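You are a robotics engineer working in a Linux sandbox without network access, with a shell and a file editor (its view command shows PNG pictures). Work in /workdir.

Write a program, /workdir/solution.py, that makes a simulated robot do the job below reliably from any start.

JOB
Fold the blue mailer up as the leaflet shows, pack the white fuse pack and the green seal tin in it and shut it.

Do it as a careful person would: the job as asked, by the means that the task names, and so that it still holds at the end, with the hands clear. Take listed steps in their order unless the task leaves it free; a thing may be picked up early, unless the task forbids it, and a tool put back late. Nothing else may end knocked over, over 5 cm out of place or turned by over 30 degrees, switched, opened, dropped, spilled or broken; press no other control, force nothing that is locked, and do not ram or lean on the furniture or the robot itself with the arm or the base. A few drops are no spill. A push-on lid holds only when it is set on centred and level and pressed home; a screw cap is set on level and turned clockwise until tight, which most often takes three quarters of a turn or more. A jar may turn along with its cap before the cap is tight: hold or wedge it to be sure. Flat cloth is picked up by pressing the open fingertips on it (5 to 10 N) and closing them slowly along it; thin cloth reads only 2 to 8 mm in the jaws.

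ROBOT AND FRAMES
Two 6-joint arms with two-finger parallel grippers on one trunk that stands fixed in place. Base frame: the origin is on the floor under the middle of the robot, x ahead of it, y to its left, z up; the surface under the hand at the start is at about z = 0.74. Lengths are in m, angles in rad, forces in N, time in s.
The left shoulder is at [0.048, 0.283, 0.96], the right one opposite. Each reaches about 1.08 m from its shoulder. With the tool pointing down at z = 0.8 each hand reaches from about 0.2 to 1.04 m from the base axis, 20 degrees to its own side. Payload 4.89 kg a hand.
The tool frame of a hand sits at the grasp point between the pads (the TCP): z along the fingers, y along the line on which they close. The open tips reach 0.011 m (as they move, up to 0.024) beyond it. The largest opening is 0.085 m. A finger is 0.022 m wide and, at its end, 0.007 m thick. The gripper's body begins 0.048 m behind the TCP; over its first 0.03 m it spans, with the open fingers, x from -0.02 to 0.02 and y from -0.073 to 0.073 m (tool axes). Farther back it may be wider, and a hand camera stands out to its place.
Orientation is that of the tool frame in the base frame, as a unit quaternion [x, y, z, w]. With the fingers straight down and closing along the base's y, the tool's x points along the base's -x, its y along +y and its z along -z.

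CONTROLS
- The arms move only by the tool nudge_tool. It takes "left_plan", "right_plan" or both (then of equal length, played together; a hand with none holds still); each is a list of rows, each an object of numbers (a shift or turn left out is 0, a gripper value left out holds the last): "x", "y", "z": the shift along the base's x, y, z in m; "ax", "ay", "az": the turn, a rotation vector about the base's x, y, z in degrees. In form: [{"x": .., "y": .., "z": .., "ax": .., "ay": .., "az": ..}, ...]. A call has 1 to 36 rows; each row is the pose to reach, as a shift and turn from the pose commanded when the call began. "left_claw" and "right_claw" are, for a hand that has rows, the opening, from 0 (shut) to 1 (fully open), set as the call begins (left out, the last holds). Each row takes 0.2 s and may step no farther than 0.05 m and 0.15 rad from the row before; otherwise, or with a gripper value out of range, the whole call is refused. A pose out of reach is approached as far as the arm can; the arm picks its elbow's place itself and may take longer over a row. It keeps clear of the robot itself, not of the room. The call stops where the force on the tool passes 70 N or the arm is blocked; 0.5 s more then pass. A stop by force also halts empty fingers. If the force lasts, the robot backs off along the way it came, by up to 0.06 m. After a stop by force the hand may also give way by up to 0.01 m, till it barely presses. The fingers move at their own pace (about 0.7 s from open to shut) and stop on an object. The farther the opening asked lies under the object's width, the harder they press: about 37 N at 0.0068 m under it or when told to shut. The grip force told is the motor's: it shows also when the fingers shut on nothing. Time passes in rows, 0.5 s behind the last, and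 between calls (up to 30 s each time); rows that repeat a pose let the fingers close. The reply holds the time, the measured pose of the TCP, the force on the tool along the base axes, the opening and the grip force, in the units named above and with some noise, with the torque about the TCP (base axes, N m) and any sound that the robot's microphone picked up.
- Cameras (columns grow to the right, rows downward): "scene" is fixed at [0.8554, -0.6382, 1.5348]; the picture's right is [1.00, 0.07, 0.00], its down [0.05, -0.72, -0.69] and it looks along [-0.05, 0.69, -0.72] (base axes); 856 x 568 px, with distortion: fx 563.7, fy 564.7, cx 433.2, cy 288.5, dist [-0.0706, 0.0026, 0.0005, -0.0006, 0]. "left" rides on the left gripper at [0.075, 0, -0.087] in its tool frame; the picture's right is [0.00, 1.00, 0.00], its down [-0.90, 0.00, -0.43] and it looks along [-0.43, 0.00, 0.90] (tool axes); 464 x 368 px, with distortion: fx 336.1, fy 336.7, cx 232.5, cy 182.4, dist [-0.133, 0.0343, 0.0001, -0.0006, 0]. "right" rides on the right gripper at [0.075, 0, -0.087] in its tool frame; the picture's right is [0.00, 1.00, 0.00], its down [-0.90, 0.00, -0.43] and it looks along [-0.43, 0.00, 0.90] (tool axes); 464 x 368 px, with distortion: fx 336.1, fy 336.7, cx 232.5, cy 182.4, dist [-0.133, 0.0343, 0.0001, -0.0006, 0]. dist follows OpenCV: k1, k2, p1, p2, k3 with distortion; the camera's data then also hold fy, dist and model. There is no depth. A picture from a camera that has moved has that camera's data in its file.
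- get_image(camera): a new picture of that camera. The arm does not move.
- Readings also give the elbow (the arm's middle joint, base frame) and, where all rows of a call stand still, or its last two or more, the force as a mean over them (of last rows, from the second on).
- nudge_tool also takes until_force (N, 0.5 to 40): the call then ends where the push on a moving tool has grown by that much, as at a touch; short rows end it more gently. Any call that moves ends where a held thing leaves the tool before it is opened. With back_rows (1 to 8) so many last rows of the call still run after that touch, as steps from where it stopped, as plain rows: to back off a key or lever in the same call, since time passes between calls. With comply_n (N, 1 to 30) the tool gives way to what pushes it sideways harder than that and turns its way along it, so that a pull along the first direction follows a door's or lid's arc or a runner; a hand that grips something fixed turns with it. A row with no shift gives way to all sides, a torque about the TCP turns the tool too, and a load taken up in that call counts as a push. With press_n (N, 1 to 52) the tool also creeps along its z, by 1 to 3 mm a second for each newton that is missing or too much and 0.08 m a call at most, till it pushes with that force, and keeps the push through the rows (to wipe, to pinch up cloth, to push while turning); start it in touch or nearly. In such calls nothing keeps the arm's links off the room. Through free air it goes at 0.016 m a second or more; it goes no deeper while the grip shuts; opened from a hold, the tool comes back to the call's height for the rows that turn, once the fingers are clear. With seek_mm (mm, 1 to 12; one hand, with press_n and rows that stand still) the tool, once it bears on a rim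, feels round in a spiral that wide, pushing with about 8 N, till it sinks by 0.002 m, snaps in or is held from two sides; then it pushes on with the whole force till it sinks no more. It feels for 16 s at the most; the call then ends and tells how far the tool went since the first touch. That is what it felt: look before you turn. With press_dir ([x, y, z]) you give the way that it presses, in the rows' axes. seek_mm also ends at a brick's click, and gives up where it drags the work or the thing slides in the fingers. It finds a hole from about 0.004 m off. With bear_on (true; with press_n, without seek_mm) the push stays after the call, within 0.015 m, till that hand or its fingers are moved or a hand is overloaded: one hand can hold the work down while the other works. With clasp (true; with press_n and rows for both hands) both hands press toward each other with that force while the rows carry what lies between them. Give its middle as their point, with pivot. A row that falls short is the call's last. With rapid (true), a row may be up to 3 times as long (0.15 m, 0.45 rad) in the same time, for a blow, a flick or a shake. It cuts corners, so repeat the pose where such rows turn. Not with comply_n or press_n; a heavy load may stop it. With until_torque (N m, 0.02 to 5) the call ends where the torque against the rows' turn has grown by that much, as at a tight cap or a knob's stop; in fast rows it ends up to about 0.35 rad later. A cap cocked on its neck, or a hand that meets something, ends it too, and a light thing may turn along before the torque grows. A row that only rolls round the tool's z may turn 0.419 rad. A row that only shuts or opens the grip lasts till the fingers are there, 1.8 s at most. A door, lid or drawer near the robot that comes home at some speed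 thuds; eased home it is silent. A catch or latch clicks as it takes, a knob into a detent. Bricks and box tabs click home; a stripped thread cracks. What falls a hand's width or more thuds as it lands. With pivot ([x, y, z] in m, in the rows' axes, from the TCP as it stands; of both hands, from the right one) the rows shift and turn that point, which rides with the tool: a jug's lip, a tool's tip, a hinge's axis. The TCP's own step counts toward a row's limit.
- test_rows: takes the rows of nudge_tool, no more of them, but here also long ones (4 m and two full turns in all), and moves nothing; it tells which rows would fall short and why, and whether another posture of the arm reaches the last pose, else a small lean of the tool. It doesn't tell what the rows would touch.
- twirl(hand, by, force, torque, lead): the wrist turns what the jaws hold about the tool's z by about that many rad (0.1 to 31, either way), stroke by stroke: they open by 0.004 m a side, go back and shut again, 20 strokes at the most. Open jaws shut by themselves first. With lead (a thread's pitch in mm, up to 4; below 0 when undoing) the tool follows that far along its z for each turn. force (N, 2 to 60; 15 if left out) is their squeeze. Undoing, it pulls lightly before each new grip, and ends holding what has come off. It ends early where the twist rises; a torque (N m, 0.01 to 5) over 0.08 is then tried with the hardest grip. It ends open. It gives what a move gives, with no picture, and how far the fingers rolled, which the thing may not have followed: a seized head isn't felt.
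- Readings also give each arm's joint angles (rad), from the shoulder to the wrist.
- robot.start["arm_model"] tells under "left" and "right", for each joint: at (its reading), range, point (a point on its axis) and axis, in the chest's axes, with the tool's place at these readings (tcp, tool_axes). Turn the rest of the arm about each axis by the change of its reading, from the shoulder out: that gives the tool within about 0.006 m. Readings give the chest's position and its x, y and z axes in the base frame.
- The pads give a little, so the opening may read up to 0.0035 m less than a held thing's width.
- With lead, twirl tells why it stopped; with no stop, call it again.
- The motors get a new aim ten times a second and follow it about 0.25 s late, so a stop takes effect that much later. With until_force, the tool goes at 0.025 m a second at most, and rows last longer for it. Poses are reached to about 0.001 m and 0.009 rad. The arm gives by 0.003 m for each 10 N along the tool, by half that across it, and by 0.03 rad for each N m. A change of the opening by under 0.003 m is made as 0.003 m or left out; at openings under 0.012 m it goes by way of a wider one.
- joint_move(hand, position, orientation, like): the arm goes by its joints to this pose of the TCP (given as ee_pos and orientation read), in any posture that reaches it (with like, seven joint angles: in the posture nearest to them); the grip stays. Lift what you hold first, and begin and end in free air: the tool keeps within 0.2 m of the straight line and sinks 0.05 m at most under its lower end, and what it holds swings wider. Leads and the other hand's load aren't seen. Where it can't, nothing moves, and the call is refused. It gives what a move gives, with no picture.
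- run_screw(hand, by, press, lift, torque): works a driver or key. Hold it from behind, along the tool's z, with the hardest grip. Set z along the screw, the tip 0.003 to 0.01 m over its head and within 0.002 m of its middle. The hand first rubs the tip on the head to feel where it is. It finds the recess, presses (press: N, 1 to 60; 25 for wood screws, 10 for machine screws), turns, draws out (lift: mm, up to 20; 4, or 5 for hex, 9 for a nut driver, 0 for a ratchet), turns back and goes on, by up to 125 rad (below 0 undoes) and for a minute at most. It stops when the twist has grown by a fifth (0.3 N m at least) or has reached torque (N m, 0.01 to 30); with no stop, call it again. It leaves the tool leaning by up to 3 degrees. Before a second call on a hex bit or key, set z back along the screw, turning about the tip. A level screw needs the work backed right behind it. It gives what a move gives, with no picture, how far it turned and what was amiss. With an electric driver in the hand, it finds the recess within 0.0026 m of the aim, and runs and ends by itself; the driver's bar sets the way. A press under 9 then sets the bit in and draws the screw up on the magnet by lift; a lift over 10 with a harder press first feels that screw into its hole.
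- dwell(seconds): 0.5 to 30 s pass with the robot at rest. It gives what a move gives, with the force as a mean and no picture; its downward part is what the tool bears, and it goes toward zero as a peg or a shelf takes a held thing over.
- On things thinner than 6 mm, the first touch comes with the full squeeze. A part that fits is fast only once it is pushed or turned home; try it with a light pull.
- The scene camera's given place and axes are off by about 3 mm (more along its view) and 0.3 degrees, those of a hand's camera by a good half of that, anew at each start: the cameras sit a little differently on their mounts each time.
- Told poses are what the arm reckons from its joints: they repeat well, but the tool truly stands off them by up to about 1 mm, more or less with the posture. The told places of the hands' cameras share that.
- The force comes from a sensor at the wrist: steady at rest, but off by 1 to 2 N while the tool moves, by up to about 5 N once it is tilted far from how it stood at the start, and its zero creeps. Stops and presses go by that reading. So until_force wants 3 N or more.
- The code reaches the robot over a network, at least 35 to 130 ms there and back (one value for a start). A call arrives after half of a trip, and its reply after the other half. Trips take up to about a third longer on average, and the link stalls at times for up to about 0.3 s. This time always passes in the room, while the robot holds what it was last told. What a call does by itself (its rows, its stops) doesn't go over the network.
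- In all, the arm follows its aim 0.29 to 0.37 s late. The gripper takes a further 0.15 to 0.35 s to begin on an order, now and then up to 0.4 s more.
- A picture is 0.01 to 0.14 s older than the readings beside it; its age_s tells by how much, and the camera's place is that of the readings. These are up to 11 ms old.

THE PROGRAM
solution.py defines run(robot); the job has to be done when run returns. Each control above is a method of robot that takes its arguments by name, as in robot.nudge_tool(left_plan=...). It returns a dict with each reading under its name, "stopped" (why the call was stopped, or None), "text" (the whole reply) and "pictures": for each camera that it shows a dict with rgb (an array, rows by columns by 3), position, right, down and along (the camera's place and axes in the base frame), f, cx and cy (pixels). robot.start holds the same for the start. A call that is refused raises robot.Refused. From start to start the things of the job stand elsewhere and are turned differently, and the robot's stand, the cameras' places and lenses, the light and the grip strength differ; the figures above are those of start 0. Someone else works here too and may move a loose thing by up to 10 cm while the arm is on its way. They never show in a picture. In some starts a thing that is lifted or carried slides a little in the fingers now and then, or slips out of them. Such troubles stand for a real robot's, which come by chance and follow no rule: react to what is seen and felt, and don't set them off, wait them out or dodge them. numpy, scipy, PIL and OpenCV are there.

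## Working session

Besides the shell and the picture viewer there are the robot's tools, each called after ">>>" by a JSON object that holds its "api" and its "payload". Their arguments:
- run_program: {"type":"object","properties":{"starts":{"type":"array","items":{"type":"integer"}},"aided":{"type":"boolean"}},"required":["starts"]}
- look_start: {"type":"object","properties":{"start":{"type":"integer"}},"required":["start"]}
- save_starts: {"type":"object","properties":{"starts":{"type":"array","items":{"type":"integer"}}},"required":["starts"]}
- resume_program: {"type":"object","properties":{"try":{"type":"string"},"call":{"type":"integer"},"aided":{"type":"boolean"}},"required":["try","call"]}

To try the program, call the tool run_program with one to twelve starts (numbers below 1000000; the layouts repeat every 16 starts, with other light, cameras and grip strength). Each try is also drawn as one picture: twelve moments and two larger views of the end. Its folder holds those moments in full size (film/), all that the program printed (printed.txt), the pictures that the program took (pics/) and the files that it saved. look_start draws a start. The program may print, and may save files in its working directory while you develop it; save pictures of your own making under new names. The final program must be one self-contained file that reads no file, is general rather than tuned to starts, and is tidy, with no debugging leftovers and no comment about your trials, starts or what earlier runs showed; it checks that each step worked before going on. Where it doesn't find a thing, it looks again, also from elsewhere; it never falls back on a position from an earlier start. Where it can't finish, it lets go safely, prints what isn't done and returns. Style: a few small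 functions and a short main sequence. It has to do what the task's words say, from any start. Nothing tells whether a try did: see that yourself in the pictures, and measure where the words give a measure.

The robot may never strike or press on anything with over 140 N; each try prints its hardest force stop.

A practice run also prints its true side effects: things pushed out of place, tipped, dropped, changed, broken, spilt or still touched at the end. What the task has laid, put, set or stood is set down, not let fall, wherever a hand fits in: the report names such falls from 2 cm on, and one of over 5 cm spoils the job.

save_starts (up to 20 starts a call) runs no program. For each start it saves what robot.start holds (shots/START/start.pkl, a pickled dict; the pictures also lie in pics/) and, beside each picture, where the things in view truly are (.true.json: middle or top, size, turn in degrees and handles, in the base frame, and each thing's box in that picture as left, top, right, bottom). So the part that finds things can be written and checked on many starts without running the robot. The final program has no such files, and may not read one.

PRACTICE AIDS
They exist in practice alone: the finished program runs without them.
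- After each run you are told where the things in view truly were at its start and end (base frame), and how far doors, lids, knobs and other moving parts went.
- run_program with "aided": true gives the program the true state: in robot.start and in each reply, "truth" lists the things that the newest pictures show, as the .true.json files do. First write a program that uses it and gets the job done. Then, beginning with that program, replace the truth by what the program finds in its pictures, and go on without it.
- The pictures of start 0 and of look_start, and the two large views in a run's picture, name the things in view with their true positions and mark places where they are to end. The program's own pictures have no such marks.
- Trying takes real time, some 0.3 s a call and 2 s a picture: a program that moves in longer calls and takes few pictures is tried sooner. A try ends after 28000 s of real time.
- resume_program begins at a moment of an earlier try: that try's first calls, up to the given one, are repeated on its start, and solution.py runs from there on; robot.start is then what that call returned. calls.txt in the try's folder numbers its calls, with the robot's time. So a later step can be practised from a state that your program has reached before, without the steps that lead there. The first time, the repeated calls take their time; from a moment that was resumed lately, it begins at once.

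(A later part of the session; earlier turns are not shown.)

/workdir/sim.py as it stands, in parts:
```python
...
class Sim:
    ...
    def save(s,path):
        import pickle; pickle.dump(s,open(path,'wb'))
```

>>> {"api": "run_program", "payload": {"starts": [88,89,90,91,92,93,94,95], "aided": false}}

```text
start 88: the program ran to its end; ended at 750 s after 384 calls; force stops 0; side effects: none; picture: runs/072_start88/film.png
truly, at the start (base frame, m): blue mailer middle [0.757, -0.009, 0.741], turned -127.0 degrees; white fuse pack middle [0.91, 0.285, 0.749], turned 46.0 degrees; blue mailer inside top [0.76, -0.012, 0.743], turned -127.0 degrees; green seal tin middle [0.906, -0.343, 0.749], turned -154.0 degrees; blue mailer right inner wall middle [0.637, -0.168, 0.741], turned to 0.0 degrees (shut 90.0, open 0.0); blue mailer right wall top middle [0.657, -0.141, 0.741], turned to 0.0 degrees (shut 90.0, open 0.0); blue mailer right back ear middle [0.755, -0.16, 0.741], turned to 0.0 degrees (shut 90.0, open 0.0); blue mailer right outer wall middle [0.678, -0.113, 0.741], turned to -0.0 degrees (shut 90.0, open 0.0); blue mailer left front ear middle [0.758, 0.141, 0.741], turned to -0.0 degrees (shut 90.0, open 0.0); blue mailer right lid wing middle [0.834, -0.206, 0.741], turned to 0.0 degrees (shut 90.0, open 0.0); blue mailer front wall middle [0.684, 0.045, 0.741], turned to 0.0 degrees (shut 90.0, open 0.0); blue mailer right front ear middle [0.612, -0.052, 0.741], turned to -0.0 degrees (shut 90.0, open 0.0); blue mailer left outer wall middle [0.835, 0.094, 0.741], turned to -0.0 degrees (shut 90.0, open 0.0); blue mailer left wall top middle [0.856, 0.122, 0.741], turned to 0.0 degrees (shut 90.0, open 0.0); blue mailer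 left inner wall middle [0.876, 0.15, 0.741], turned to 0.0 degrees (shut 90.0, open 0.0)
truly, at the end (base frame, m): blue mailer right wall top middle [0.714, -0.097, 0.805], turned to 85.3 degrees (shut 90.0, open 0.0); blue mailer left wall top middle [0.714, 0.094, 0.805], turned to 86.8 degrees (shut 90.0, open 0.0); blue mailer right lid wing middle [0.714, -0.089, 0.779], turned to 89.0 degrees (shut 90.0, open 0.0); blue mailer left lid wing middle [0.714, 0.086, 0.779], turned to 89.0 degrees (shut 90.0, open 0.0); blue mailer right outer wall middle [0.714, -0.1, 0.773], turned to 89.6 degrees (shut 90.0, open 0.0); blue mailer left outer wall middle [0.714, 0.097, 0.773], turned to 89.6 degrees (shut 90.0, open 0.0); blue mailer right inner wall middle [0.714, -0.093, 0.774], turned to 94.0 degrees (shut 90.0, open 0.0); blue mailer left inner wall middle [0.714, 0.09, 0.774], turned to 92.5 degrees (shut 90.0, open 0.0); blue mailer lid middle [0.714, -0.001, 0.803], turned to 90.8 degrees (shut 90.0, open 0.0); blue mailer front wall middle [0.654, -0.002, 0.773], turned to 89.2 degrees (shut 90.0, open 0.0); blue mailer tuck flap middle [0.657, -0.002, 0.773], turned to 88.8 degrees (shut 90.0, open 0.0); blue mailer back wall middle [0.772, -0.001, 0.773], turned to 91.1 degrees (shut 90.0, open 0.0)
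truly, parts that move: blue mailer right inner wall turns from 90 (shut) to 0 (open) degrees: 0 at the start, 0 to 109.5 on the way, 94 at the end; blue mailer right wall top turns from 90 (shut) to 0 (open) degrees: 0 at the start, -0.5 to 99.5 on the way, 85.3 at the end; blue mailer right back ear turns from 90 (shut) to 0 (open) degrees: 0 at the start, -34.4 to 157.4 on the way, 89.5 at the end; blue mailer right outer wall turns from 90 (shut) to 0 (open) degrees: -0 at the start, -0 to 90.4 on the way, 89.6 at the end; blue mailer left front ear turns from 90 (shut) to 0 (open) degrees: -0 at the start, -40 to 156.2 on the way, 89.5 at the end; blue mailer right lid wing turns from 90 (shut) to 0 (open) degrees: 0 at the start, -7.6 to 150.2 on the way, 89 at the end; blue mailer front wall turns from 90 (shut) to 0 (open) degrees: 0 at the start, -1 to 149.8 on the way, 89.2 at the end; blue mailer right front ear turns from 90 (shut) to 0 (open) degrees: -0 at the start, -40 to 156.9 on the way, 89.5 at the end
The mailer is folded, packed and shut.

start 89: the program ran to its end; ended at 839 s after 412 calls; force stops 0; side effects: none; picture: runs/072_start89/film.png
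truly, at the start (base frame, m): blue mailer middle [0.868, -0.032, 0.741], turned 127.0 degrees; white fuse pack middle [0.705, 0.282, 0.749], turned 61.0 degrees; blue mailer inside top [0.865, -0.035, 0.743], turned 127.0 degrees; green seal tin middle [0.825, -0.389, 0.749], turned 158.0 degrees; blue mailer tuck flap middle [0.658, -0.193, 0.741], turned to -0.0 degrees (shut 90.0, open 0.0); blue mailer right inner wall middle [0.748, 0.126, 0.741], turned to 0.0 degrees (shut 90.0, open 0.0); blue mailer lid middle [0.726, -0.141, 0.741], turned to -0.0 degrees (shut 90.0, open 0.0); blue mailer right lid wing middle [0.658, -0.054, 0.741], turned to 0.0 degrees (shut 90.0, open 0.0); blue mailer right wall top middle [0.768, 0.099, 0.741], turned to 0.0 degrees (shut 90.0, open 0.0); blue mailer right outer wall middle [0.79, 0.071, 0.741], turned to -0.0 degrees (shut 90.0, open 0.0); blue mailer left lid wing middle [0.792, -0.229, 0.741], turned to 0.0 degrees (shut 90.0, open 0.0); blue mailer right front ear middle [0.866, 0.118, 0.741], turned to -0.0 degrees (shut 90.0, open 0.0); blue mailer right back ear middle [0.724, 0.01, 0.741], turned to 0.0 degrees (shut 90.0, open 0.0)
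truly, at the end (base frame, m): blue mailer left wall top middle [0.713, 0.096, 0.805], turned to 87.6 degrees (shut 90.0, open 0.0); blue mailer right wall top middle [0.715, -0.095, 0.805], turned to 87.6 degrees (shut 90.0, open 0.0); blue mailer left lid wing middle [0.714, 0.088, 0.779], turned to 89.1 degrees (shut 90.0, open 0.0); blue mailer right lid wing middle [0.715, -0.087, 0.779], turned to 89.1 degrees (shut 90.0, open 0.0); blue mailer right outer wall middle [0.715, -0.098, 0.773], turned to 89.6 degrees (shut 90.0, open 0.0); blue mailer left outer wall middle [0.713, 0.099, 0.773], turned to 89.6 degrees (shut 90.0, open 0.0); blue mailer left inner wall middle [0.713, 0.092, 0.774], turned to 91.7 degrees (shut 90.0, open 0.0); blue mailer right inner wall middle [0.715, -0.091, 0.774], turned to 91.8 degrees (shut 90.0, open 0.0); blue mailer lid middle [0.714, 0.0, 0.802], turned to 91.1 degrees (shut 90.0, open 0.0); blue mailer front wall middle [0.654, 0.0, 0.773], turned to 89.2 degrees (shut 90.0, open 0.0); blue mailer tuck flap middle [0.657, 0.0, 0.772], turned to 88.5 degrees (shut 90.0, open 0.0); blue mailer back wall middle [0.772, 0.001, 0.773], turned to 91.2 degrees (shut 90.0, open 0.0)
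truly, parts that move: blue mailer tuck flap turns from 90 (shut) to 0 (open) degrees: -0 at the start, -0 to 115.1 on the way, 88.5 at the end; blue mailer right inner wall turns from 90 (shut) to 0 (open) degrees: 0 at the start, 0 to 108.9 on the way, 91.8 at the end; blue mailer lid turns from 90 (shut) to 0 (open) degrees: -0 at the start, -10.8 to 91.1 on the way, 91.1 at the end; blue mailer right lid wing turns from 90 (shut) to 0 (open) degrees: 0 at the start, -8.1 to 150.8 on the way, 89.1 at the end; blue mailer right wall top turns from 90 (shut) to 0 (open) degrees: 0 at the start, 0 to 99.4 on the way, 87.6 at the end; blue mailer right outer wall turns from 90 (shut) to 0 (open) degrees: -0 at the start, -0 to 90.4 on the way, 89.6 at the end; blue mailer left lid wing turns from 90 (shut) to 0 (open) degrees: 0 at the start, 0 to 149.8 on the way, 89.1 at the end; blue mailer right front ear turns from 90 (shut) to 0 (open) degrees: -0 at the start, -36.9 to 157.8 on the way, 89.5 at the end
The mailer is folded, packed and shut.

start 90: the program ran to its end; ended at 820 s after 401 calls; force stops 0; side effects: none; picture: runs/072_start90/film.png
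truly, at the start (base frame, m): blue mailer middle [0.772, -0.047, 0.741], turned -142.0 degrees; white fuse pack middle [0.913, 0.344, 0.749], turned 168.0 degrees; blue mailer inside top [0.774, -0.05, 0.743], turned -142.0 degrees; green seal tin middle [0.653, -0.33, 0.749], turned -129.0 degrees; blue mailer right lid wing middle [0.795, -0.257, 0.741], turned to 0.0 degrees (shut 90.0, open 0.0); blue mailer right back ear middle [0.731, -0.192, 0.741], turned to 0.0 degrees (shut 90.0, open 0.0); blue mailer right inner wall middle [0.614, -0.169, 0.741], turned to 0.0 degrees (shut 90.0, open 0.0); blue mailer right wall top middle [0.641, -0.148, 0.741], turned to -0.0 degrees (shut 90.0, open 0.0); blue mailer right outer wall middle [0.669, -0.127, 0.741], turned to -0.0 degrees (shut 90.0, open 0.0); blue mailer lid middle [0.882, -0.188, 0.741], turned to -0.0 degrees (shut 90.0, open 0.0); blue mailer back wall middle [0.827, -0.118, 0.741], turned to -0.0 degrees (shut 90.0, open 0.0); blue mailer tuck flap middle [0.934, -0.256, 0.741], turned to -0.0 degrees (shut 90.0, open 0.0); blue mailer right front ear middle [0.621, -0.051, 0.741], turned to -0.0 degrees (shut 90.0, open 0.0); blue mailer front wall middle [0.716, 0.024, 0.741], turned to 0.0 degrees (shut 90.0, open 0.0); blue mailer left lid wing middle [0.969, -0.121, 0.741], turned to 0.0 degrees (shut 90.0, open 0.0); blue mailer left front ear middle [0.812, 0.098, 0.741], turned to -0.0 degrees (shut 90.0, open 0.0)
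truly, at the end (base frame, m): blue mailer left wall top middle [0.713, 0.095, 0.804], turned to 93.5 degrees (shut 90.0, open 0.0); blue mailer right wall top middle [0.713, -0.095, 0.805], turned to 88.8 degrees (shut 90.0, open 0.0); blue mailer left lid wing middle [0.714, 0.088, 0.779], turned to 89.0 degrees (shut 90.0, open 0.0); blue mailer right lid wing middle [0.713, -0.087, 0.779], turned to 89.0 degrees (shut 90.0, open 0.0); blue mailer left outer wall middle [0.714, 0.099, 0.773], turned to 89.6 degrees (shut 90.0, open 0.0); blue mailer right outer wall middle [0.713, -0.098, 0.773], turned to 89.6 degrees (shut 90.0, open 0.0); blue mailer left inner wall middle [0.713, 0.092, 0.773], turned to 85.9 degrees (shut 90.0, open 0.0); blue mailer right inner wall middle [0.713, -0.091, 0.774], turned to 90.6 degrees (shut 90.0, open 0.0); blue mailer lid middle [0.713, 0.0, 0.803], turned to 90.7 degrees (shut 90.0, open 0.0); blue mailer front wall middle [0.654, 0.0, 0.773], turned to 89.2 degrees (shut 90.0, open 0.0); blue mailer tuck flap middle [0.657, 0.0, 0.773], turned to 88.9 degrees (shut 90.0, open 0.0); blue mailer back wall middle [0.771, 0.0, 0.773], turned to 91.2 degrees (shut 90.0, open 0.0)
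truly, parts that move: blue mailer right lid wing turns from 90 (shut) to 0 (open) degrees: 0 at the start, -8 to 148.3 on the way, 89 at the end; blue mailer right back ear turns from 90 (shut) to 0 (open) degrees: 0 at the start, -32.6 to 158.2 on the way, 89.5 at the end; blue mailer right inner wall turns from 90 (shut) to 0 (open) degrees: 0 at the start, 0 to 108.3 on the way, 90.6 at the end; blue mailer right wall top turns from 90 (shut) to 0 (open) degrees: -0 at the start, -0.4 to 99.4 on the way, 88.8 at the end; blue mailer right outer wall turns from 90 (shut) to 0 (open) degrees: -0 at the start, -0 to 90.4 on the way, 89.6 at the end; blue mailer lid turns from 90 (shut) to 0 (open) degrees: -0 at the start, -9.6 to 90.7 on the way, 90.7 at the end; blue mailer back wall turns from 90 (shut) to 0 (open) degrees: -0 at the start, -0.7 to 148.1 on the way, 91.2 at the end; blue mailer tuck flap turns from 90 (shut) to 0 (open) degrees: -0 at the start, -0 to 117.4 on the way, 88.9 at the end
The mailer is folded, packed and shut.

start 91: the program ran to its end; ended at 784 s after 387 calls; force stops 0; side effects: none; picture: runs/072_start91/film.png
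truly, at the start (base frame, m): blue mailer middle [0.745, 0.027, 0.741], turned -107.0 degrees; white fuse pack middle [0.696, 0.272, 0.749], turned 47.0 degrees; blue mailer inside top [0.748, 0.025, 0.743], turned -107.0 degrees; green seal tin middle [0.741, -0.287, 0.749], turned 43.0 degrees; blue mailer left front ear middle [0.694, 0.168, 0.741], turned to -0.0 degrees (shut 90.0, open 0.0); blue mailer left inner wall middle [0.802, 0.217, 0.741], turned to 0.0 degrees (shut 90.0, open 0.0); blue mailer left wall top middle [0.792, 0.184, 0.741], turned to 0.0 degrees (shut 90.0, open 0.0); blue mailer left outer wall middle [0.782, 0.151, 0.741], turned to -0.0 degrees (shut 90.0, open 0.0); blue mailer front wall middle [0.658, 0.053, 0.741], turned to 0.0 degrees (shut 90.0, open 0.0); blue mailer right inner wall middle [0.687, -0.164, 0.741], turned to 0.0 degrees (shut 90.0, open 0.0); blue mailer right wall top middle [0.697, -0.131, 0.741], turned to 0.0 degrees (shut 90.0, open 0.0); blue mailer left back ear middle [0.865, 0.117, 0.741], turned to 0.0 degrees (shut 90.0, open 0.0); blue mailer right outer wall middle [0.707, -0.098, 0.741], turned to -0.0 degrees (shut 90.0, open 0.0); blue mailer right front ear middle [0.624, -0.064, 0.741], turned to -0.0 degrees (shut 90.0, open 0.0); blue mailer right back ear middle [0.795, -0.115, 0.741], turned to 0.0 degrees (shut 90.0, open 0.0); blue mailer back wall middle [0.831, 0.0, 0.741], turned to -0.0 degrees (shut 90.0, open 0.0)
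truly, at the end (base frame, m): blue mailer left wall top middle [0.717, 0.097, 0.805], turned to 88.7 degrees (shut 90.0, open 0.0); blue mailer right wall top middle [0.716, -0.094, 0.805], turned to 87.0 degrees (shut 90.0, open 0.0); blue mailer left lid wing middle [0.718, 0.089, 0.779], turned to 89.1 degrees (shut 90.0, open 0.0); blue mailer left outer wall middle [0.717, 0.1, 0.773], turned to 89.6 degrees (shut 90.0, open 0.0); blue mailer right lid wing middle [0.716, -0.086, 0.779], turned to 89.1 degrees (shut 90.0, open 0.0); blue mailer left inner wall middle [0.717, 0.093, 0.774], turned to 90.7 degrees (shut 90.0, open 0.0); blue mailer right outer wall middle [0.716, -0.097, 0.773], turned to 89.6 degrees (shut 90.0, open 0.0); blue mailer right inner wall middle [0.716, -0.09, 0.774], turned to 92.4 degrees (shut 90.0, open 0.0); blue mailer lid middle [0.717, 0.002, 0.802], turned to 91.1 degrees (shut 90.0, open 0.0); blue mailer front wall middle [0.657, 0.002, 0.773], turned to 89.2 degrees (shut 90.0, open 0.0); blue mailer tuck flap middle [0.66, 0.002, 0.772], turned to 88.5 degrees (shut 90.0, open 0.0); blue mailer back wall middle [0.775, 0.001, 0.773], turned to 91.2 degrees (shut 90.0, open 0.0)
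truly, parts that move: blue mailer left front ear turns from 90 (shut) to 0 (open) degrees: -0 at the start, -45.6 to 155.9 on the way, 89.5 at the end; blue mailer left inner wall turns from 90 (shut) to 0 (open) degrees: 0 at the start, 0 to 109.7 on the way, 90.7 at the end; blue mailer left wall top turns from 90 (shut) to 0 (open) degrees: 0 at the start, -0.6 to 99.2 on the way, 88.7 at the end; blue mailer left outer wall turns from 90 (shut) to 0 (open) degrees: -0 at the start, -0 to 90.4 on the way, 89.6 at the end; blue mailer front wall turns from 90 (shut) to 0 (open) degrees: 0 at the start, -1.1 to 151.3 on the way, 89.2 at the end; blue mailer right inner wall turns from 90 (shut) to 0 (open) degrees: 0 at the start, 0 to 110 on the way, 92.4 at the end; blue mailer right wall top turns from 90 (shut) to 0 (open) degrees: 0 at the start, -0.5 to 99.3 on the way, 87 at the end; blue mailer left back ear turns from 90 (shut) to 0 (open) degrees: 0 at the start, -29.4 to 156.7 on the way, 89.5 at the end
The mailer is folded, packed and shut.

start 92: the program ran to its end; ended at 753 s after 374 calls; force stops 0; side effects: none; picture: runs/072_start92/film.png
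truly, at the start (base frame, m): blue mailer middle [0.732, 0.022, 0.741], turned -105.0 degrees; white fuse pack middle [0.683, 0.366, 0.749], turned 163.0 degrees; blue mailer inside top [0.736, 0.021, 0.743], turned -105.0 degrees; green seal tin middle [0.833, -0.379, 0.749], turned 125.0 degrees; blue mailer left front ear middle [0.676, 0.162, 0.741], turned to -0.0 degrees (shut 90.0, open 0.0); blue mailer front wall middle [0.644, 0.045, 0.741], turned to 0.0 degrees (shut 90.0, open 0.0); blue mailer left outer wall middle [0.765, 0.148, 0.741], turned to -0.0 degrees (shut 90.0, open 0.0); blue mailer left wall top middle [0.773, 0.182, 0.741], turned to 0.0 degrees (shut 90.0, open 0.0); blue mailer left inner wall middle [0.782, 0.215, 0.741], turned to 0.0 degrees (shut 90.0, open 0.0); blue mailer right front ear middle [0.615, -0.072, 0.741], turned to -0.0 degrees (shut 90.0, open 0.0)
truly, at the end (base frame, m): blue mailer left wall top middle [0.714, 0.094, 0.805], turned to 86.6 degrees (shut 90.0, open 0.0); blue mailer right wall top middle [0.712, -0.096, 0.805], turned to 87.7 degrees (shut 90.0, open 0.0); blue mailer left lid wing middle [0.714, 0.087, 0.779], turned to 89.0 degrees (shut 90.0, open 0.0); blue mailer right lid wing middle [0.713, -0.088, 0.779], turned to 89.0 degrees (shut 90.0, open 0.0); blue mailer left outer wall middle [0.714, 0.098, 0.773], turned to 89.6 degrees (shut 90.0, open 0.0); blue mailer right outer wall middle [0.712, -0.099, 0.773], turned to 89.6 degrees (shut 90.0, open 0.0); blue mailer left inner wall middle [0.714, 0.091, 0.774], turned to 92.8 degrees (shut 90.0, open 0.0); blue mailer right inner wall middle [0.712, -0.092, 0.774], turned to 91.6 degrees (shut 90.0, open 0.0); blue mailer lid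 middle [0.713, -0.001, 0.803], turned to 90.7 degrees (shut 90.0, open 0.0); blue mailer front wall middle [0.654, 0.0, 0.773], turned to 89.2 degrees (shut 90.0, open 0.0); blue mailer tuck flap middle [0.657, 0.0, 0.773], turned to 88.9 degrees (shut 90.0, open 0.0); blue mailer back wall middle [0.771, -0.001, 0.773], turned to 91.2 degrees (shut 90.0, open 0.0)
truly, parts that move: blue mailer left front ear turns from 90 (shut) to 0 (open) degrees: -0 at the start, -42.4 to 155.8 on the way, 89.5 at the end; blue mailer front wall turns from 90 (shut) to 0 (open) degrees: 0 at the start, -0.9 to 150.4 on the way, 89.2 at the end; blue mailer left outer wall turns from 90 (shut) to 0 (open) degrees: -0 at the start, -0 to 90.4 on the way, 89.6 at the end; blue mailer left wall top turns from 90 (shut) to 0 (open) degrees: 0 at the start, -0.6 to 99.5 on the way, 86.6 at the end; blue mailer left inner wall turns from 90 (shut) to 0 (open) degrees: 0 at the start, 0 to 109.3 on the way, 92.8 at the end; blue mailer right front ear turns from 90 (shut) to 0 (open) degrees: -0 at the start, -42.4 to 157.1 on the way, 89.5 at the end; blue mailer right inner wall turns from 90 (shut) to 0 (open) degrees: 0 at the start, 0 to 108.9 on the way, 91.6 at the end; blue mailer right wall top turns from 90 (shut) to 0 (open) degrees: 0 at the start, -0.6 to 99.3 on the way, 87.7 at the end
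The mailer is folded, packed and shut.

start 93: the program ran to its end; ended at 773 s after 364 calls; force stops 0; side effects: none; picture: runs/072_start93/film.png
truly, at the start (base frame, m): blue mailer middle [0.75, -0.007, 0.741], turned -93.0 degrees; white fuse pack middle [0.749, 0.314, 0.749], turned 180.0 degrees; blue mailer inside top [0.754, -0.007, 0.743], turned -93.0 degrees; green seal tin middle [0.734, -0.315, 0.749], turned -176.0 degrees; blue mailer right inner wall middle [0.74, -0.206, 0.741], turned to 0.0 degrees (shut 90.0, open 0.0); blue mailer right front ear middle [0.655, -0.123, 0.741], turned to -0.0 degrees (shut 90.0, open 0.0); blue mailer right wall top middle [0.741, -0.171, 0.741], turned to 0.0 degrees (shut 90.0, open 0.0); blue mailer right outer wall middle [0.743, -0.137, 0.741], turned to -0.0 degrees (shut 90.0, open 0.0); blue mailer right back ear middle [0.833, -0.133, 0.741], turned to 0.0 degrees (shut 90.0, open 0.0); blue mailer left front ear middle [0.668, 0.119, 0.741], turned to -0.0 degrees (shut 90.0, open 0.0); blue mailer front wall middle [0.66, -0.002, 0.741], turned to 0.0 degrees (shut 90.0, open 0.0); blue mailer left inner wall middle [0.761, 0.192, 0.741], turned to 0.0 degrees (shut 90.0, open 0.0); blue mailer left wall top middle [0.759, 0.158, 0.741], turned to 0.0 degrees (shut 90.0, open 0.0); blue mailer left outer wall middle [0.758, 0.123, 0.741], turned to -0.0 degrees (shut 90.0, open 0.0); blue mailer right lid wing middle [0.924, -0.127, 0.741], turned to 0.0 degrees (shut 90.0, open 0.0); blue mailer back wall middle [0.841, -0.012, 0.741], turned to -0.0 degrees (shut 90.0, open 0.0)
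truly, at the end (base frame, m): blue mailer left wall top middle [0.712, 0.096, 0.805], turned to 89.5 degrees (shut 90.0, open 0.0); blue mailer right wall top middle [0.711, -0.095, 0.805], turned to 85.7 degrees (shut 90.0, open 0.0); blue mailer left lid wing middle [0.713, 0.088, 0.779], turned to 89.0 degrees (shut 90.0, open 0.0); blue mailer left outer wall middle [0.712, 0.099, 0.773], turned to 89.6 degrees (shut 90.0, open 0.0); blue mailer right lid wing middle [0.712, -0.087, 0.779], turned to 89.1 degrees (shut 90.0, open 0.0); blue mailer left inner wall middle [0.712, 0.092, 0.774], turned to 89.8 degrees (shut 90.0, open 0.0); blue mailer right outer wall middle [0.711, -0.098, 0.773], turned to 89.6 degrees (shut 90.0, open 0.0); blue mailer right inner wall middle [0.711, -0.091, 0.774], turned to 93.7 degrees (shut 90.0, open 0.0); blue mailer lid middle [0.712, 0.001, 0.802], turned to 91.1 degrees (shut 90.0, open 0.0); blue mailer front wall middle [0.652, 0.001, 0.773], turned to 89.2 degrees (shut 90.0, open 0.0); blue mailer tuck flap middle [0.655, 0.001, 0.772], turned to 88.5 degrees (shut 90.0, open 0.0); blue mailer back wall middle [0.77, 0.0, 0.773], turned to 91.2 degrees (shut 90.0, open 0.0)
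truly, parts that move: blue mailer right inner wall turns from 90 (shut) to 0 (open) degrees: 0 at the start, 0 to 109 on the way, 93.7 at the end; blue mailer right front ear turns from 90 (shut) to 0 (open) degrees: -0 at the start, -38.6 to 157.1 on the way, 89.5 at the end; blue mailer right wall top turns from 90 (shut) to 0 (open) degrees: 0 at the start, -0.5 to 99.6 on the way, 85.7 at the end; blue mailer right outer wall turns from 90 (shut) to 0 (open) degrees: -0 at the start, -0 to 90.4 on the way, 89.6 at the end; blue mailer right back ear turns from 90 (shut) to 0 (open) degrees: 0 at the start, -37.1 to 157.6 on the way, 89.5 at the end; blue mailer left front ear turns from 90 (shut) to 0 (open) degrees: -0 at the start, -38.6 to 158.5 on the way, 89.5 at the end; blue mailer front wall turns from 90 (shut) to 0 (open) degrees: 0 at the start, -0.8 to 149.5 on the way, 89.2 at the end; blue mailer left inner wall turns from 90 (shut) to 0 (open) degrees: 0 at the start, 0 to 109.8 on the way, 89.8 at the end
The mailer is folded, packed and shut.

start 94: the program ran to its end; ended at 794 s after 396 calls; force stops 0; side effects: none; picture: runs/072_start94/film.png
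truly, at the start (base frame, m): blue mailer middle [0.791, -0.071, 0.741], turned 27.0 degrees; white fuse pack middle [0.986, 0.371, 0.749], turned -4.0 degrees; blue mailer inside top [0.789, -0.068, 0.743], turned 27.0 degrees; green seal tin middle [0.72, -0.294, 0.749], turned 106.0 degrees; blue mailer left inner wall middle [0.614, -0.163, 0.741], turned to 0.0 degrees (shut 90.0, open 0.0); blue mailer left wall top middle [0.644, -0.147, 0.741], turned to -0.0 degrees (shut 90.0, open 0.0); blue mailer left outer wall middle [0.675, -0.131, 0.741], turned to -0.0 degrees (shut 90.0, open 0.0); blue mailer left front ear middle [0.724, -0.206, 0.741], turned to -0.0 degrees (shut 90.0, open 0.0); blue mailer left back ear middle [0.642, -0.048, 0.741], turned to 0.0 degrees (shut 90.0, open 0.0); blue mailer front wall middle [0.832, -0.152, 0.741], turned to 0.0 degrees (shut 90.0, open 0.0); blue mailer left lid wing middle [0.61, 0.038, 0.741], turned to 0.0 degrees (shut 90.0, open 0.0); blue mailer back wall middle [0.749, 0.009, 0.741], turned to -0.0 degrees (shut 90.0, open 0.0)
truly, at the end (base frame, m): blue mailer left wall top middle [0.715, 0.097, 0.805], turned to 87.7 degrees (shut 90.0, open 0.0); blue mailer right wall top middle [0.712, -0.093, 0.805], turned to 86.1 degrees (shut 90.0, open 0.0); blue mailer left lid wing middle [0.716, 0.09, 0.779], turned to 89.3 degrees (shut 90.0, open 0.0); blue mailer left outer wall middle [0.715, 0.101, 0.773], turned to 89.6 degrees (shut 90.0, open 0.0); blue mailer right lid wing middle [0.713, -0.085, 0.779], turned to 89.1 degrees (shut 90.0, open 0.0); blue mailer left inner wall middle [0.715, 0.094, 0.774], turned to 91.7 degrees (shut 90.0, open 0.0); blue mailer right outer wall middle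 [0.712, -0.096, 0.773], turned to 89.6 degrees (shut 90.0, open 0.0); blue mailer right inner wall middle [0.712, -0.089, 0.774], turned to 93.3 degrees (shut 90.0, open 0.0); blue mailer lid middle [0.714, 0.002, 0.802], turned to 91.1 degrees (shut 90.0, open 0.0); blue mailer front wall middle [0.654, 0.003, 0.773], turned to 89.2 degrees (shut 90.0, open 0.0); blue mailer tuck flap middle [0.657, 0.003, 0.772], turned to 88.5 degrees (shut 90.0, open 0.0); blue mailer back wall middle [0.772, 0.001, 0.773], turned to 91.1 degrees (shut 90.0, open 0.0)
truly, parts that move: blue mailer left inner wall turns from 90 (shut) to 0 (open) degrees: 0 at the start, 0 to 109.4 on the way, 91.7 at the end; blue mailer left wall top turns from 90 (shut) to 0 (open) degrees: -0 at the start, -0 to 99.5 on the way, 87.7 at the end; blue mailer left outer wall turns from 90 (shut) to 0 (open) degrees: -0 at the start, -0 to 90.5 on the way, 89.6 at the end; blue mailer left front ear turns from 90 (shut) to 0 (open) degrees: -0 at the start, -49.5 to 161.3 on the way, 89.5 at the end; blue mailer left back ear turns from 90 (shut) to 0 (open) degrees: 0 at the start, -35.2 to 157.2 on the way, 89.5 at the end; blue mailer front wall turns from 90 (shut) to 0 (open) degrees: 0 at the start, -0.9 to 152.3 on the way, 89.2 at the end; blue mailer left lid wing turns from 90 (shut) to 0 (open) degrees: 0 at the start, 0 to 153.5 on the way, 89.3 at the end; blue mailer back wall turns from 90 (shut) to 0 (open) degrees: -0 at the start, -0.7 to 148.6 on the way, 91.1 at the end
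The mailer is folded, packed and shut.

start 95: the program ran to its end; ended at 756 s after 376 calls; force stops 0; side effects: none; picture: runs/072_start95/film.png
truly, at the start (base frame, m): blue mailer middle [0.719, 0.039, 0.741], turned -97.0 degrees; white fuse pack middle [0.934, 0.32, 0.749], turned 29.0 degrees; blue mailer inside top [0.723, 0.039, 0.743], turned -97.0 degrees; green seal tin middle [0.795, -0.352, 0.749], turned 110.0 degrees; blue mailer left front ear middle [0.644, 0.17, 0.741], turned to -0.0 degrees (shut 90.0, open 0.0); blue mailer left inner wall middle [0.742, 0.237, 0.741], turned to 0.0 degrees (shut 90.0, open 0.0); blue mailer left wall top middle [0.738, 0.203, 0.741], turned to 0.0 degrees (shut 90.0, open 0.0); blue mailer left outer wall middle [0.734, 0.169, 0.741], turned to -0.0 degrees (shut 90.0, open 0.0); blue mailer front wall middle [0.629, 0.05, 0.741], turned to 0.0 degrees (shut 90.0, open 0.0); blue mailer left back ear middle [0.821, 0.15, 0.741], turned to 0.0 degrees (shut 90.0, open 0.0); blue mailer right front ear middle [0.617, -0.071, 0.741], turned to -0.0 degrees (shut 90.0, open 0.0); blue mailer right inner wall middle [0.696, -0.158, 0.741], turned to 0.0 degrees (shut 90.0, open 0.0); blue mailer right wall top middle [0.7, -0.124, 0.741], turned to 0.0 degrees (shut 90.0, open 0.0); blue mailer right outer wall middle [0.704, -0.09, 0.741], turned to -0.0 degrees (shut 90.0, open 0.0); blue mailer back wall middle [0.809, 0.029, 0.741], turned to -0.0 degrees (shut 90.0, open 0.0); blue mailer left lid wing middle [0.91, 0.129, 0.741], turned to 0.0 degrees (shut 90.0, open 0.0)
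truly, at the end (base frame, m): blue mailer left wall top middle [0.713, 0.095, 0.804], turned to 90.9 degrees (shut 90.0, open 0.0); blue mailer right wall top middle [0.715, -0.095, 0.805], turned to 84.0 degrees (shut 90.0, open 0.0); blue mailer left lid wing middle [0.714, 0.087, 0.779], turned to 89.0 degrees (shut 90.0, open 0.0); blue mailer left outer wall middle [0.713, 0.098, 0.773], turned to 89.6 degrees (shut 90.0, open 0.0); blue mailer right lid wing middle [0.715, -0.088, 0.779], turned to 89.1 degrees (shut 90.0, open 0.0); blue mailer right outer wall middle [0.715, -0.099, 0.773], turned to 89.6 degrees (shut 90.0, open 0.0); blue mailer left inner wall middle [0.713, 0.091, 0.773], turned to 88.4 degrees (shut 90.0, open 0.0); blue mailer right inner wall middle [0.715, -0.092, 0.774], turned to 95.3 degrees (shut 90.0, open 0.0); blue mailer lid middle [0.714, 0.0, 0.802], turned to 91.1 degrees (shut 90.0, open 0.0); blue mailer front wall middle [0.654, -0.001, 0.773], turned to 89.2 degrees (shut 90.0, open 0.0); blue mailer tuck flap middle [0.657, -0.001, 0.772], turned to 88.5 degrees (shut 90.0, open 0.0); blue mailer back wall middle [0.772, 0.0, 0.773], turned to 91.1 degrees (shut 90.0, open 0.0)
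truly, parts that move: blue mailer left front ear turns from 90 (shut) to 0 (open) degrees: -0 at the start, -35.2 to 158.6 on the way, 89.5 at the end; blue mailer left inner wall turns from 90 (shut) to 0 (open) degrees: 0 at the start, 0 to 108.6 on the way, 88.4 at the end; blue mailer left wall top turns from 90 (shut) to 0 (open) degrees: 0 at the start, -0.6 to 99.5 on the way, 90.9 at the end; blue mailer left outer wall turns from 90 (shut) to 0 (open) degrees: -0 at the start, -0 to 90.4 on the way, 89.6 at the end; blue mailer front wall turns from 90 (shut) to 0 (open) degrees: 0 at the start, -0.6 to 148.7 on the way, 89.2 at the end; blue mailer left back ear turns from 90 (shut) to 0 (open) degrees: 0 at the start, -37.9 to 156.5 on the way, 89.5 at the end; blue mailer right front ear turns from 90 (shut) to 0 (open) degrees: -0 at the start, -35.2 to 156.5 on the way, 89.5 at the end; blue mailer right inner wall turns from 90 (shut) to 0 (open) degrees: 0 at the start, 0 to 108.1 on the way, 95.3 at the end
The mailer is folded, packed and shut.
```

```bash
cd /workdir && md5sum solution.py /tmp/final_071.py runs/071_start80/solution.py runs/072_start94/solution.py; ls -d runs/071_* runs/072_*; ls runs/072_start94 runs/072_start94/pics | head -120; cat runs/072_start94/printed.txt
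```

```text
d5dc15da01a1bebf786056e79311f320  solution.py
d5dc15da01a1bebf786056e79311f320  /tmp/final_071.py
d5dc15da01a1bebf786056e79311f320  runs/071_start80/solution.py
d5dc15da01a1bebf786056e79311f320  runs/072_start94/solution.py
runs/071_start80
runs/071_start81
runs/071_start82
runs/071_start83
runs/071_start84
runs/071_start85
runs/071_start86
runs/071_start87
runs/072_start88
runs/072_start89
runs/072_start90
runs/072_start91
runs/072_start92
runs/072_start93
runs/072_start94
runs/072_start95
runs/072_start94:
calls.txt
film
film.png
pics
printed.txt
solution.py

runs/072_start94/pics:
000_left.json
000_left.png
000_right.json
000_right.png
000_scene.json
000_scene.png
002_left.json
002_left.png
003_right.json
003_right.png
006_left.json
006_left.png
007_right.json
007_right.png
009_left.json
009_left.png
010_right.json
010_right.png
013_left.json
013_left.png
015_left.json
015_left.png
017_left.json
017_left.png
019_left.json
019_left.png
021_left.json
021_left.png
033_left.json
033_left.png
035_right.json
035_right.png
037_right.json
037_right.png
049_right.json
049_right.png
051_left.json
051_left.png
052_right.json
052_right.png
062_left.json
062_left.png
063_right.json
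063_right.png
074_left.json
074_left.png
075_right.json
075_right.png
086_left.json
086_left.png
087_right.json
087_right.png
098_left.json
098_left.png
099_right.json
099_right.png
110_left.json
110_left.png
111_right.json
111_right.png
133_left.json
133_left.png
134_right.json
134_right.png
152_left.json
152_left.png
153_right.json
153_right.png
179_left.json
179_left.png
180_right.json
180_right.png
205_left.json
205_left.png
206_right.json
206_right.png
228_left.json
228_left.png
229_right.json
229_right.png
260_left.json
260_left.png
261_right.json
261_right.png
291_left.json
291_left.png
292_right.json
292_right.png
303_left.json
303_left.png
304_right.json
304_right.png
306_left.json
306_left.png
308_left.json
308_left.png
315_left.json
315_left.png
317_left.json
317_left.png
324_left.json
324_left.png
326_left.json
326_left.png
327_right.json
327_right.png
334_left.json
334_left.png
337_right.json
337_right.png
339_right.json
The mailer is folded, packed and shut.
```

View /workdir/runs/072_start94/film.png

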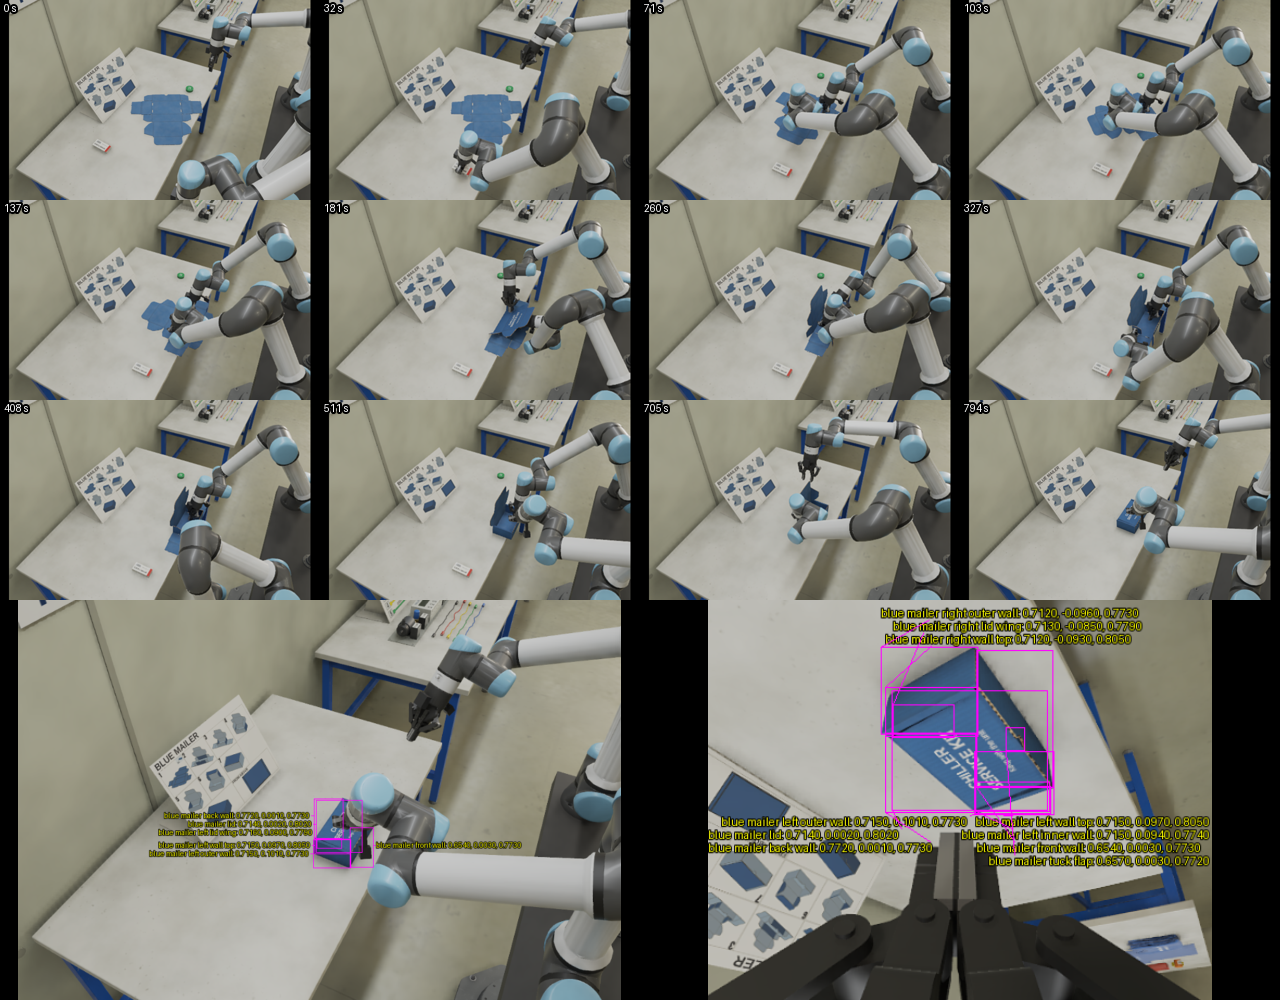

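```bash
cd /workdir && for d in runs/071_* runs/072_*; do echo "$d: $(cat $d/printed.txt | tr '\n' '|')  $(ls $d/pics/*.png | tail -14 | xargs -n1 basename | sed 's/.png//' | tr '\n' ' ')"; done; grep -n "^def run" -A45 solution.py
```

```text
runs/071_start80: The mailer is folded, packed and shut.|  364_right 366_right 374_right 376_left 377_right 394_left 395_right 412_left 413_right 437_left 438_right 463_left 464_right 466_right 
runs/071_start81: The mailer is folded, packed and shut.|  376_right 378_right 385_right 387_left 388_right 406_left 407_right 424_left 425_right 448_left 449_right 473_left 474_right 476_right 
runs/071_start82: The mailer is folded, packed and shut.|  331_right 334_right 341_right 343_left 344_right 361_left 362_right 380_left 381_right 404_left 405_right 429_left 430_right 432_right 
runs/071_start83: The mailer is folded, packed and shut.|  322_right 324_right 332_right 334_left 335_right 352_left 353_right 370_left 371_right 394_left 395_right 420_left 421_right 423_right 
runs/071_start84: The mailer is folded, packed and shut.|  324_right 326_right 334_right 336_left 337_right 354_left 355_right 372_left 373_right 397_left 398_right 422_left 423_right 425_right 
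runs/071_start85: The mailer is folded, packed and shut.|  319_right 321_right 329_right 331_left 332_right 349_left 350_right 367_left 368_right 392_left 393_right 417_left 418_right 420_right 
runs/071_start86: The mailer is folded, packed and shut.|  363_right 365_right 372_right 374_left 375_right 392_left 393_right 411_left 412_right 435_left 436_right 459_left 460_right 462_right 
runs/071_start87: The mailer is folded, packed and shut.|  322_right 324_right 331_right 333_left 334_right 352_left 353_right 370_left 371_right 394_left 395_right 419_left 420_right 422_right 
runs/072_start88: The mailer is folded, packed and shut.|  330_right 332_right 340_right 342_left 343_right 360_left 361_right 379_left 380_right 402_left 403_right 426_left 427_right 429_right 
runs/072_start89: The mailer is folded, packed and shut.|  364_right 366_right 373_right 375_left 376_right 394_left 395_right 412_left 413_right 435_left 436_right 460_left 461_right 463_right 
runs/072_start90: The mailer is folded, packed and shut.|  352_right 354_right 361_right 364_left 365_right 382_left 383_right 400_left 401_right 423_left 424_right 448_left 449_right 451_right 
runs/072_start91: The mailer is folded, packed and shut.|  330_right 332_right 340_right 342_left 343_right 360_left 361_right 378_left 379_right 403_left 404_right 429_left 430_right 432_right 
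runs/072_start92: The mailer is folded, packed and shut.|  321_right 323_right 332_right 334_left 335_right 352_left 353_right 371_left 372_right 394_left 395_right 418_left 419_right 421_right 
runs/072_start93: The mailer is folded, packed and shut.|  312_right 314_right 321_right 324_left 325_right 342_left 343_right 360_left 361_right 384_left 385_right 408_left 409_right 411_right 
runs/072_start94: The mailer is folded, packed and shut.|  345_right 347_right 355_right 357_left 358_right 375_left 376_right 393_left 394_right 416_left 417_right 440_left 441_right 443_right 
runs/072_start95: The mailer is folded, packed and shut.|  322_right 324_right 332_right 334_left 335_right 352_left 353_right 371_left 372_right 394_left 395_right 419_left 420_right 422_right 
1210:def run(robot):
1211-    scene = Scene(Arms(robot))
1212-    for done, (_, step) in enumerate(STEPS):
1213-        try:
1214-            step(scene)
1215-        except (Trouble, Stuck) as reason:
1216-            scene.arms.let_go()
1217-            print(f"Stopped: {reason}. Not done:", "; ".join(what for what, _ in STEPS[done:]))
1218-            return
1219-    print("The mailer is folded, packed and shut.")
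```

```bash
cd /workdir && python3 - <<'E'
import glob,os
from PIL import Image, ImageDraw
ds=sorted(glob.glob('runs/071_*')+glob.glob('runs/072_*'))
for name,idx in (('inside',-10),('end',-1)):
    M=Image.new('RGB',(4*400,4*317))
    for i,d in enumerate(ds):
        ps=sorted(glob.glob(d+'/pics/*.png'))
        im=Image.open(ps[idx]).convert('RGB').resize((400,317))
        ImageDraw.Draw(im).text((4,4),d[-7:]+' '+os.path.basename(ps[idx]),fill=(255,255,0))
        M.paste(im,((i%4)*400,(i//4)*317))
    M.save(f'/tmp/last16_{name}.png')
E
```

```text
(no output)
```

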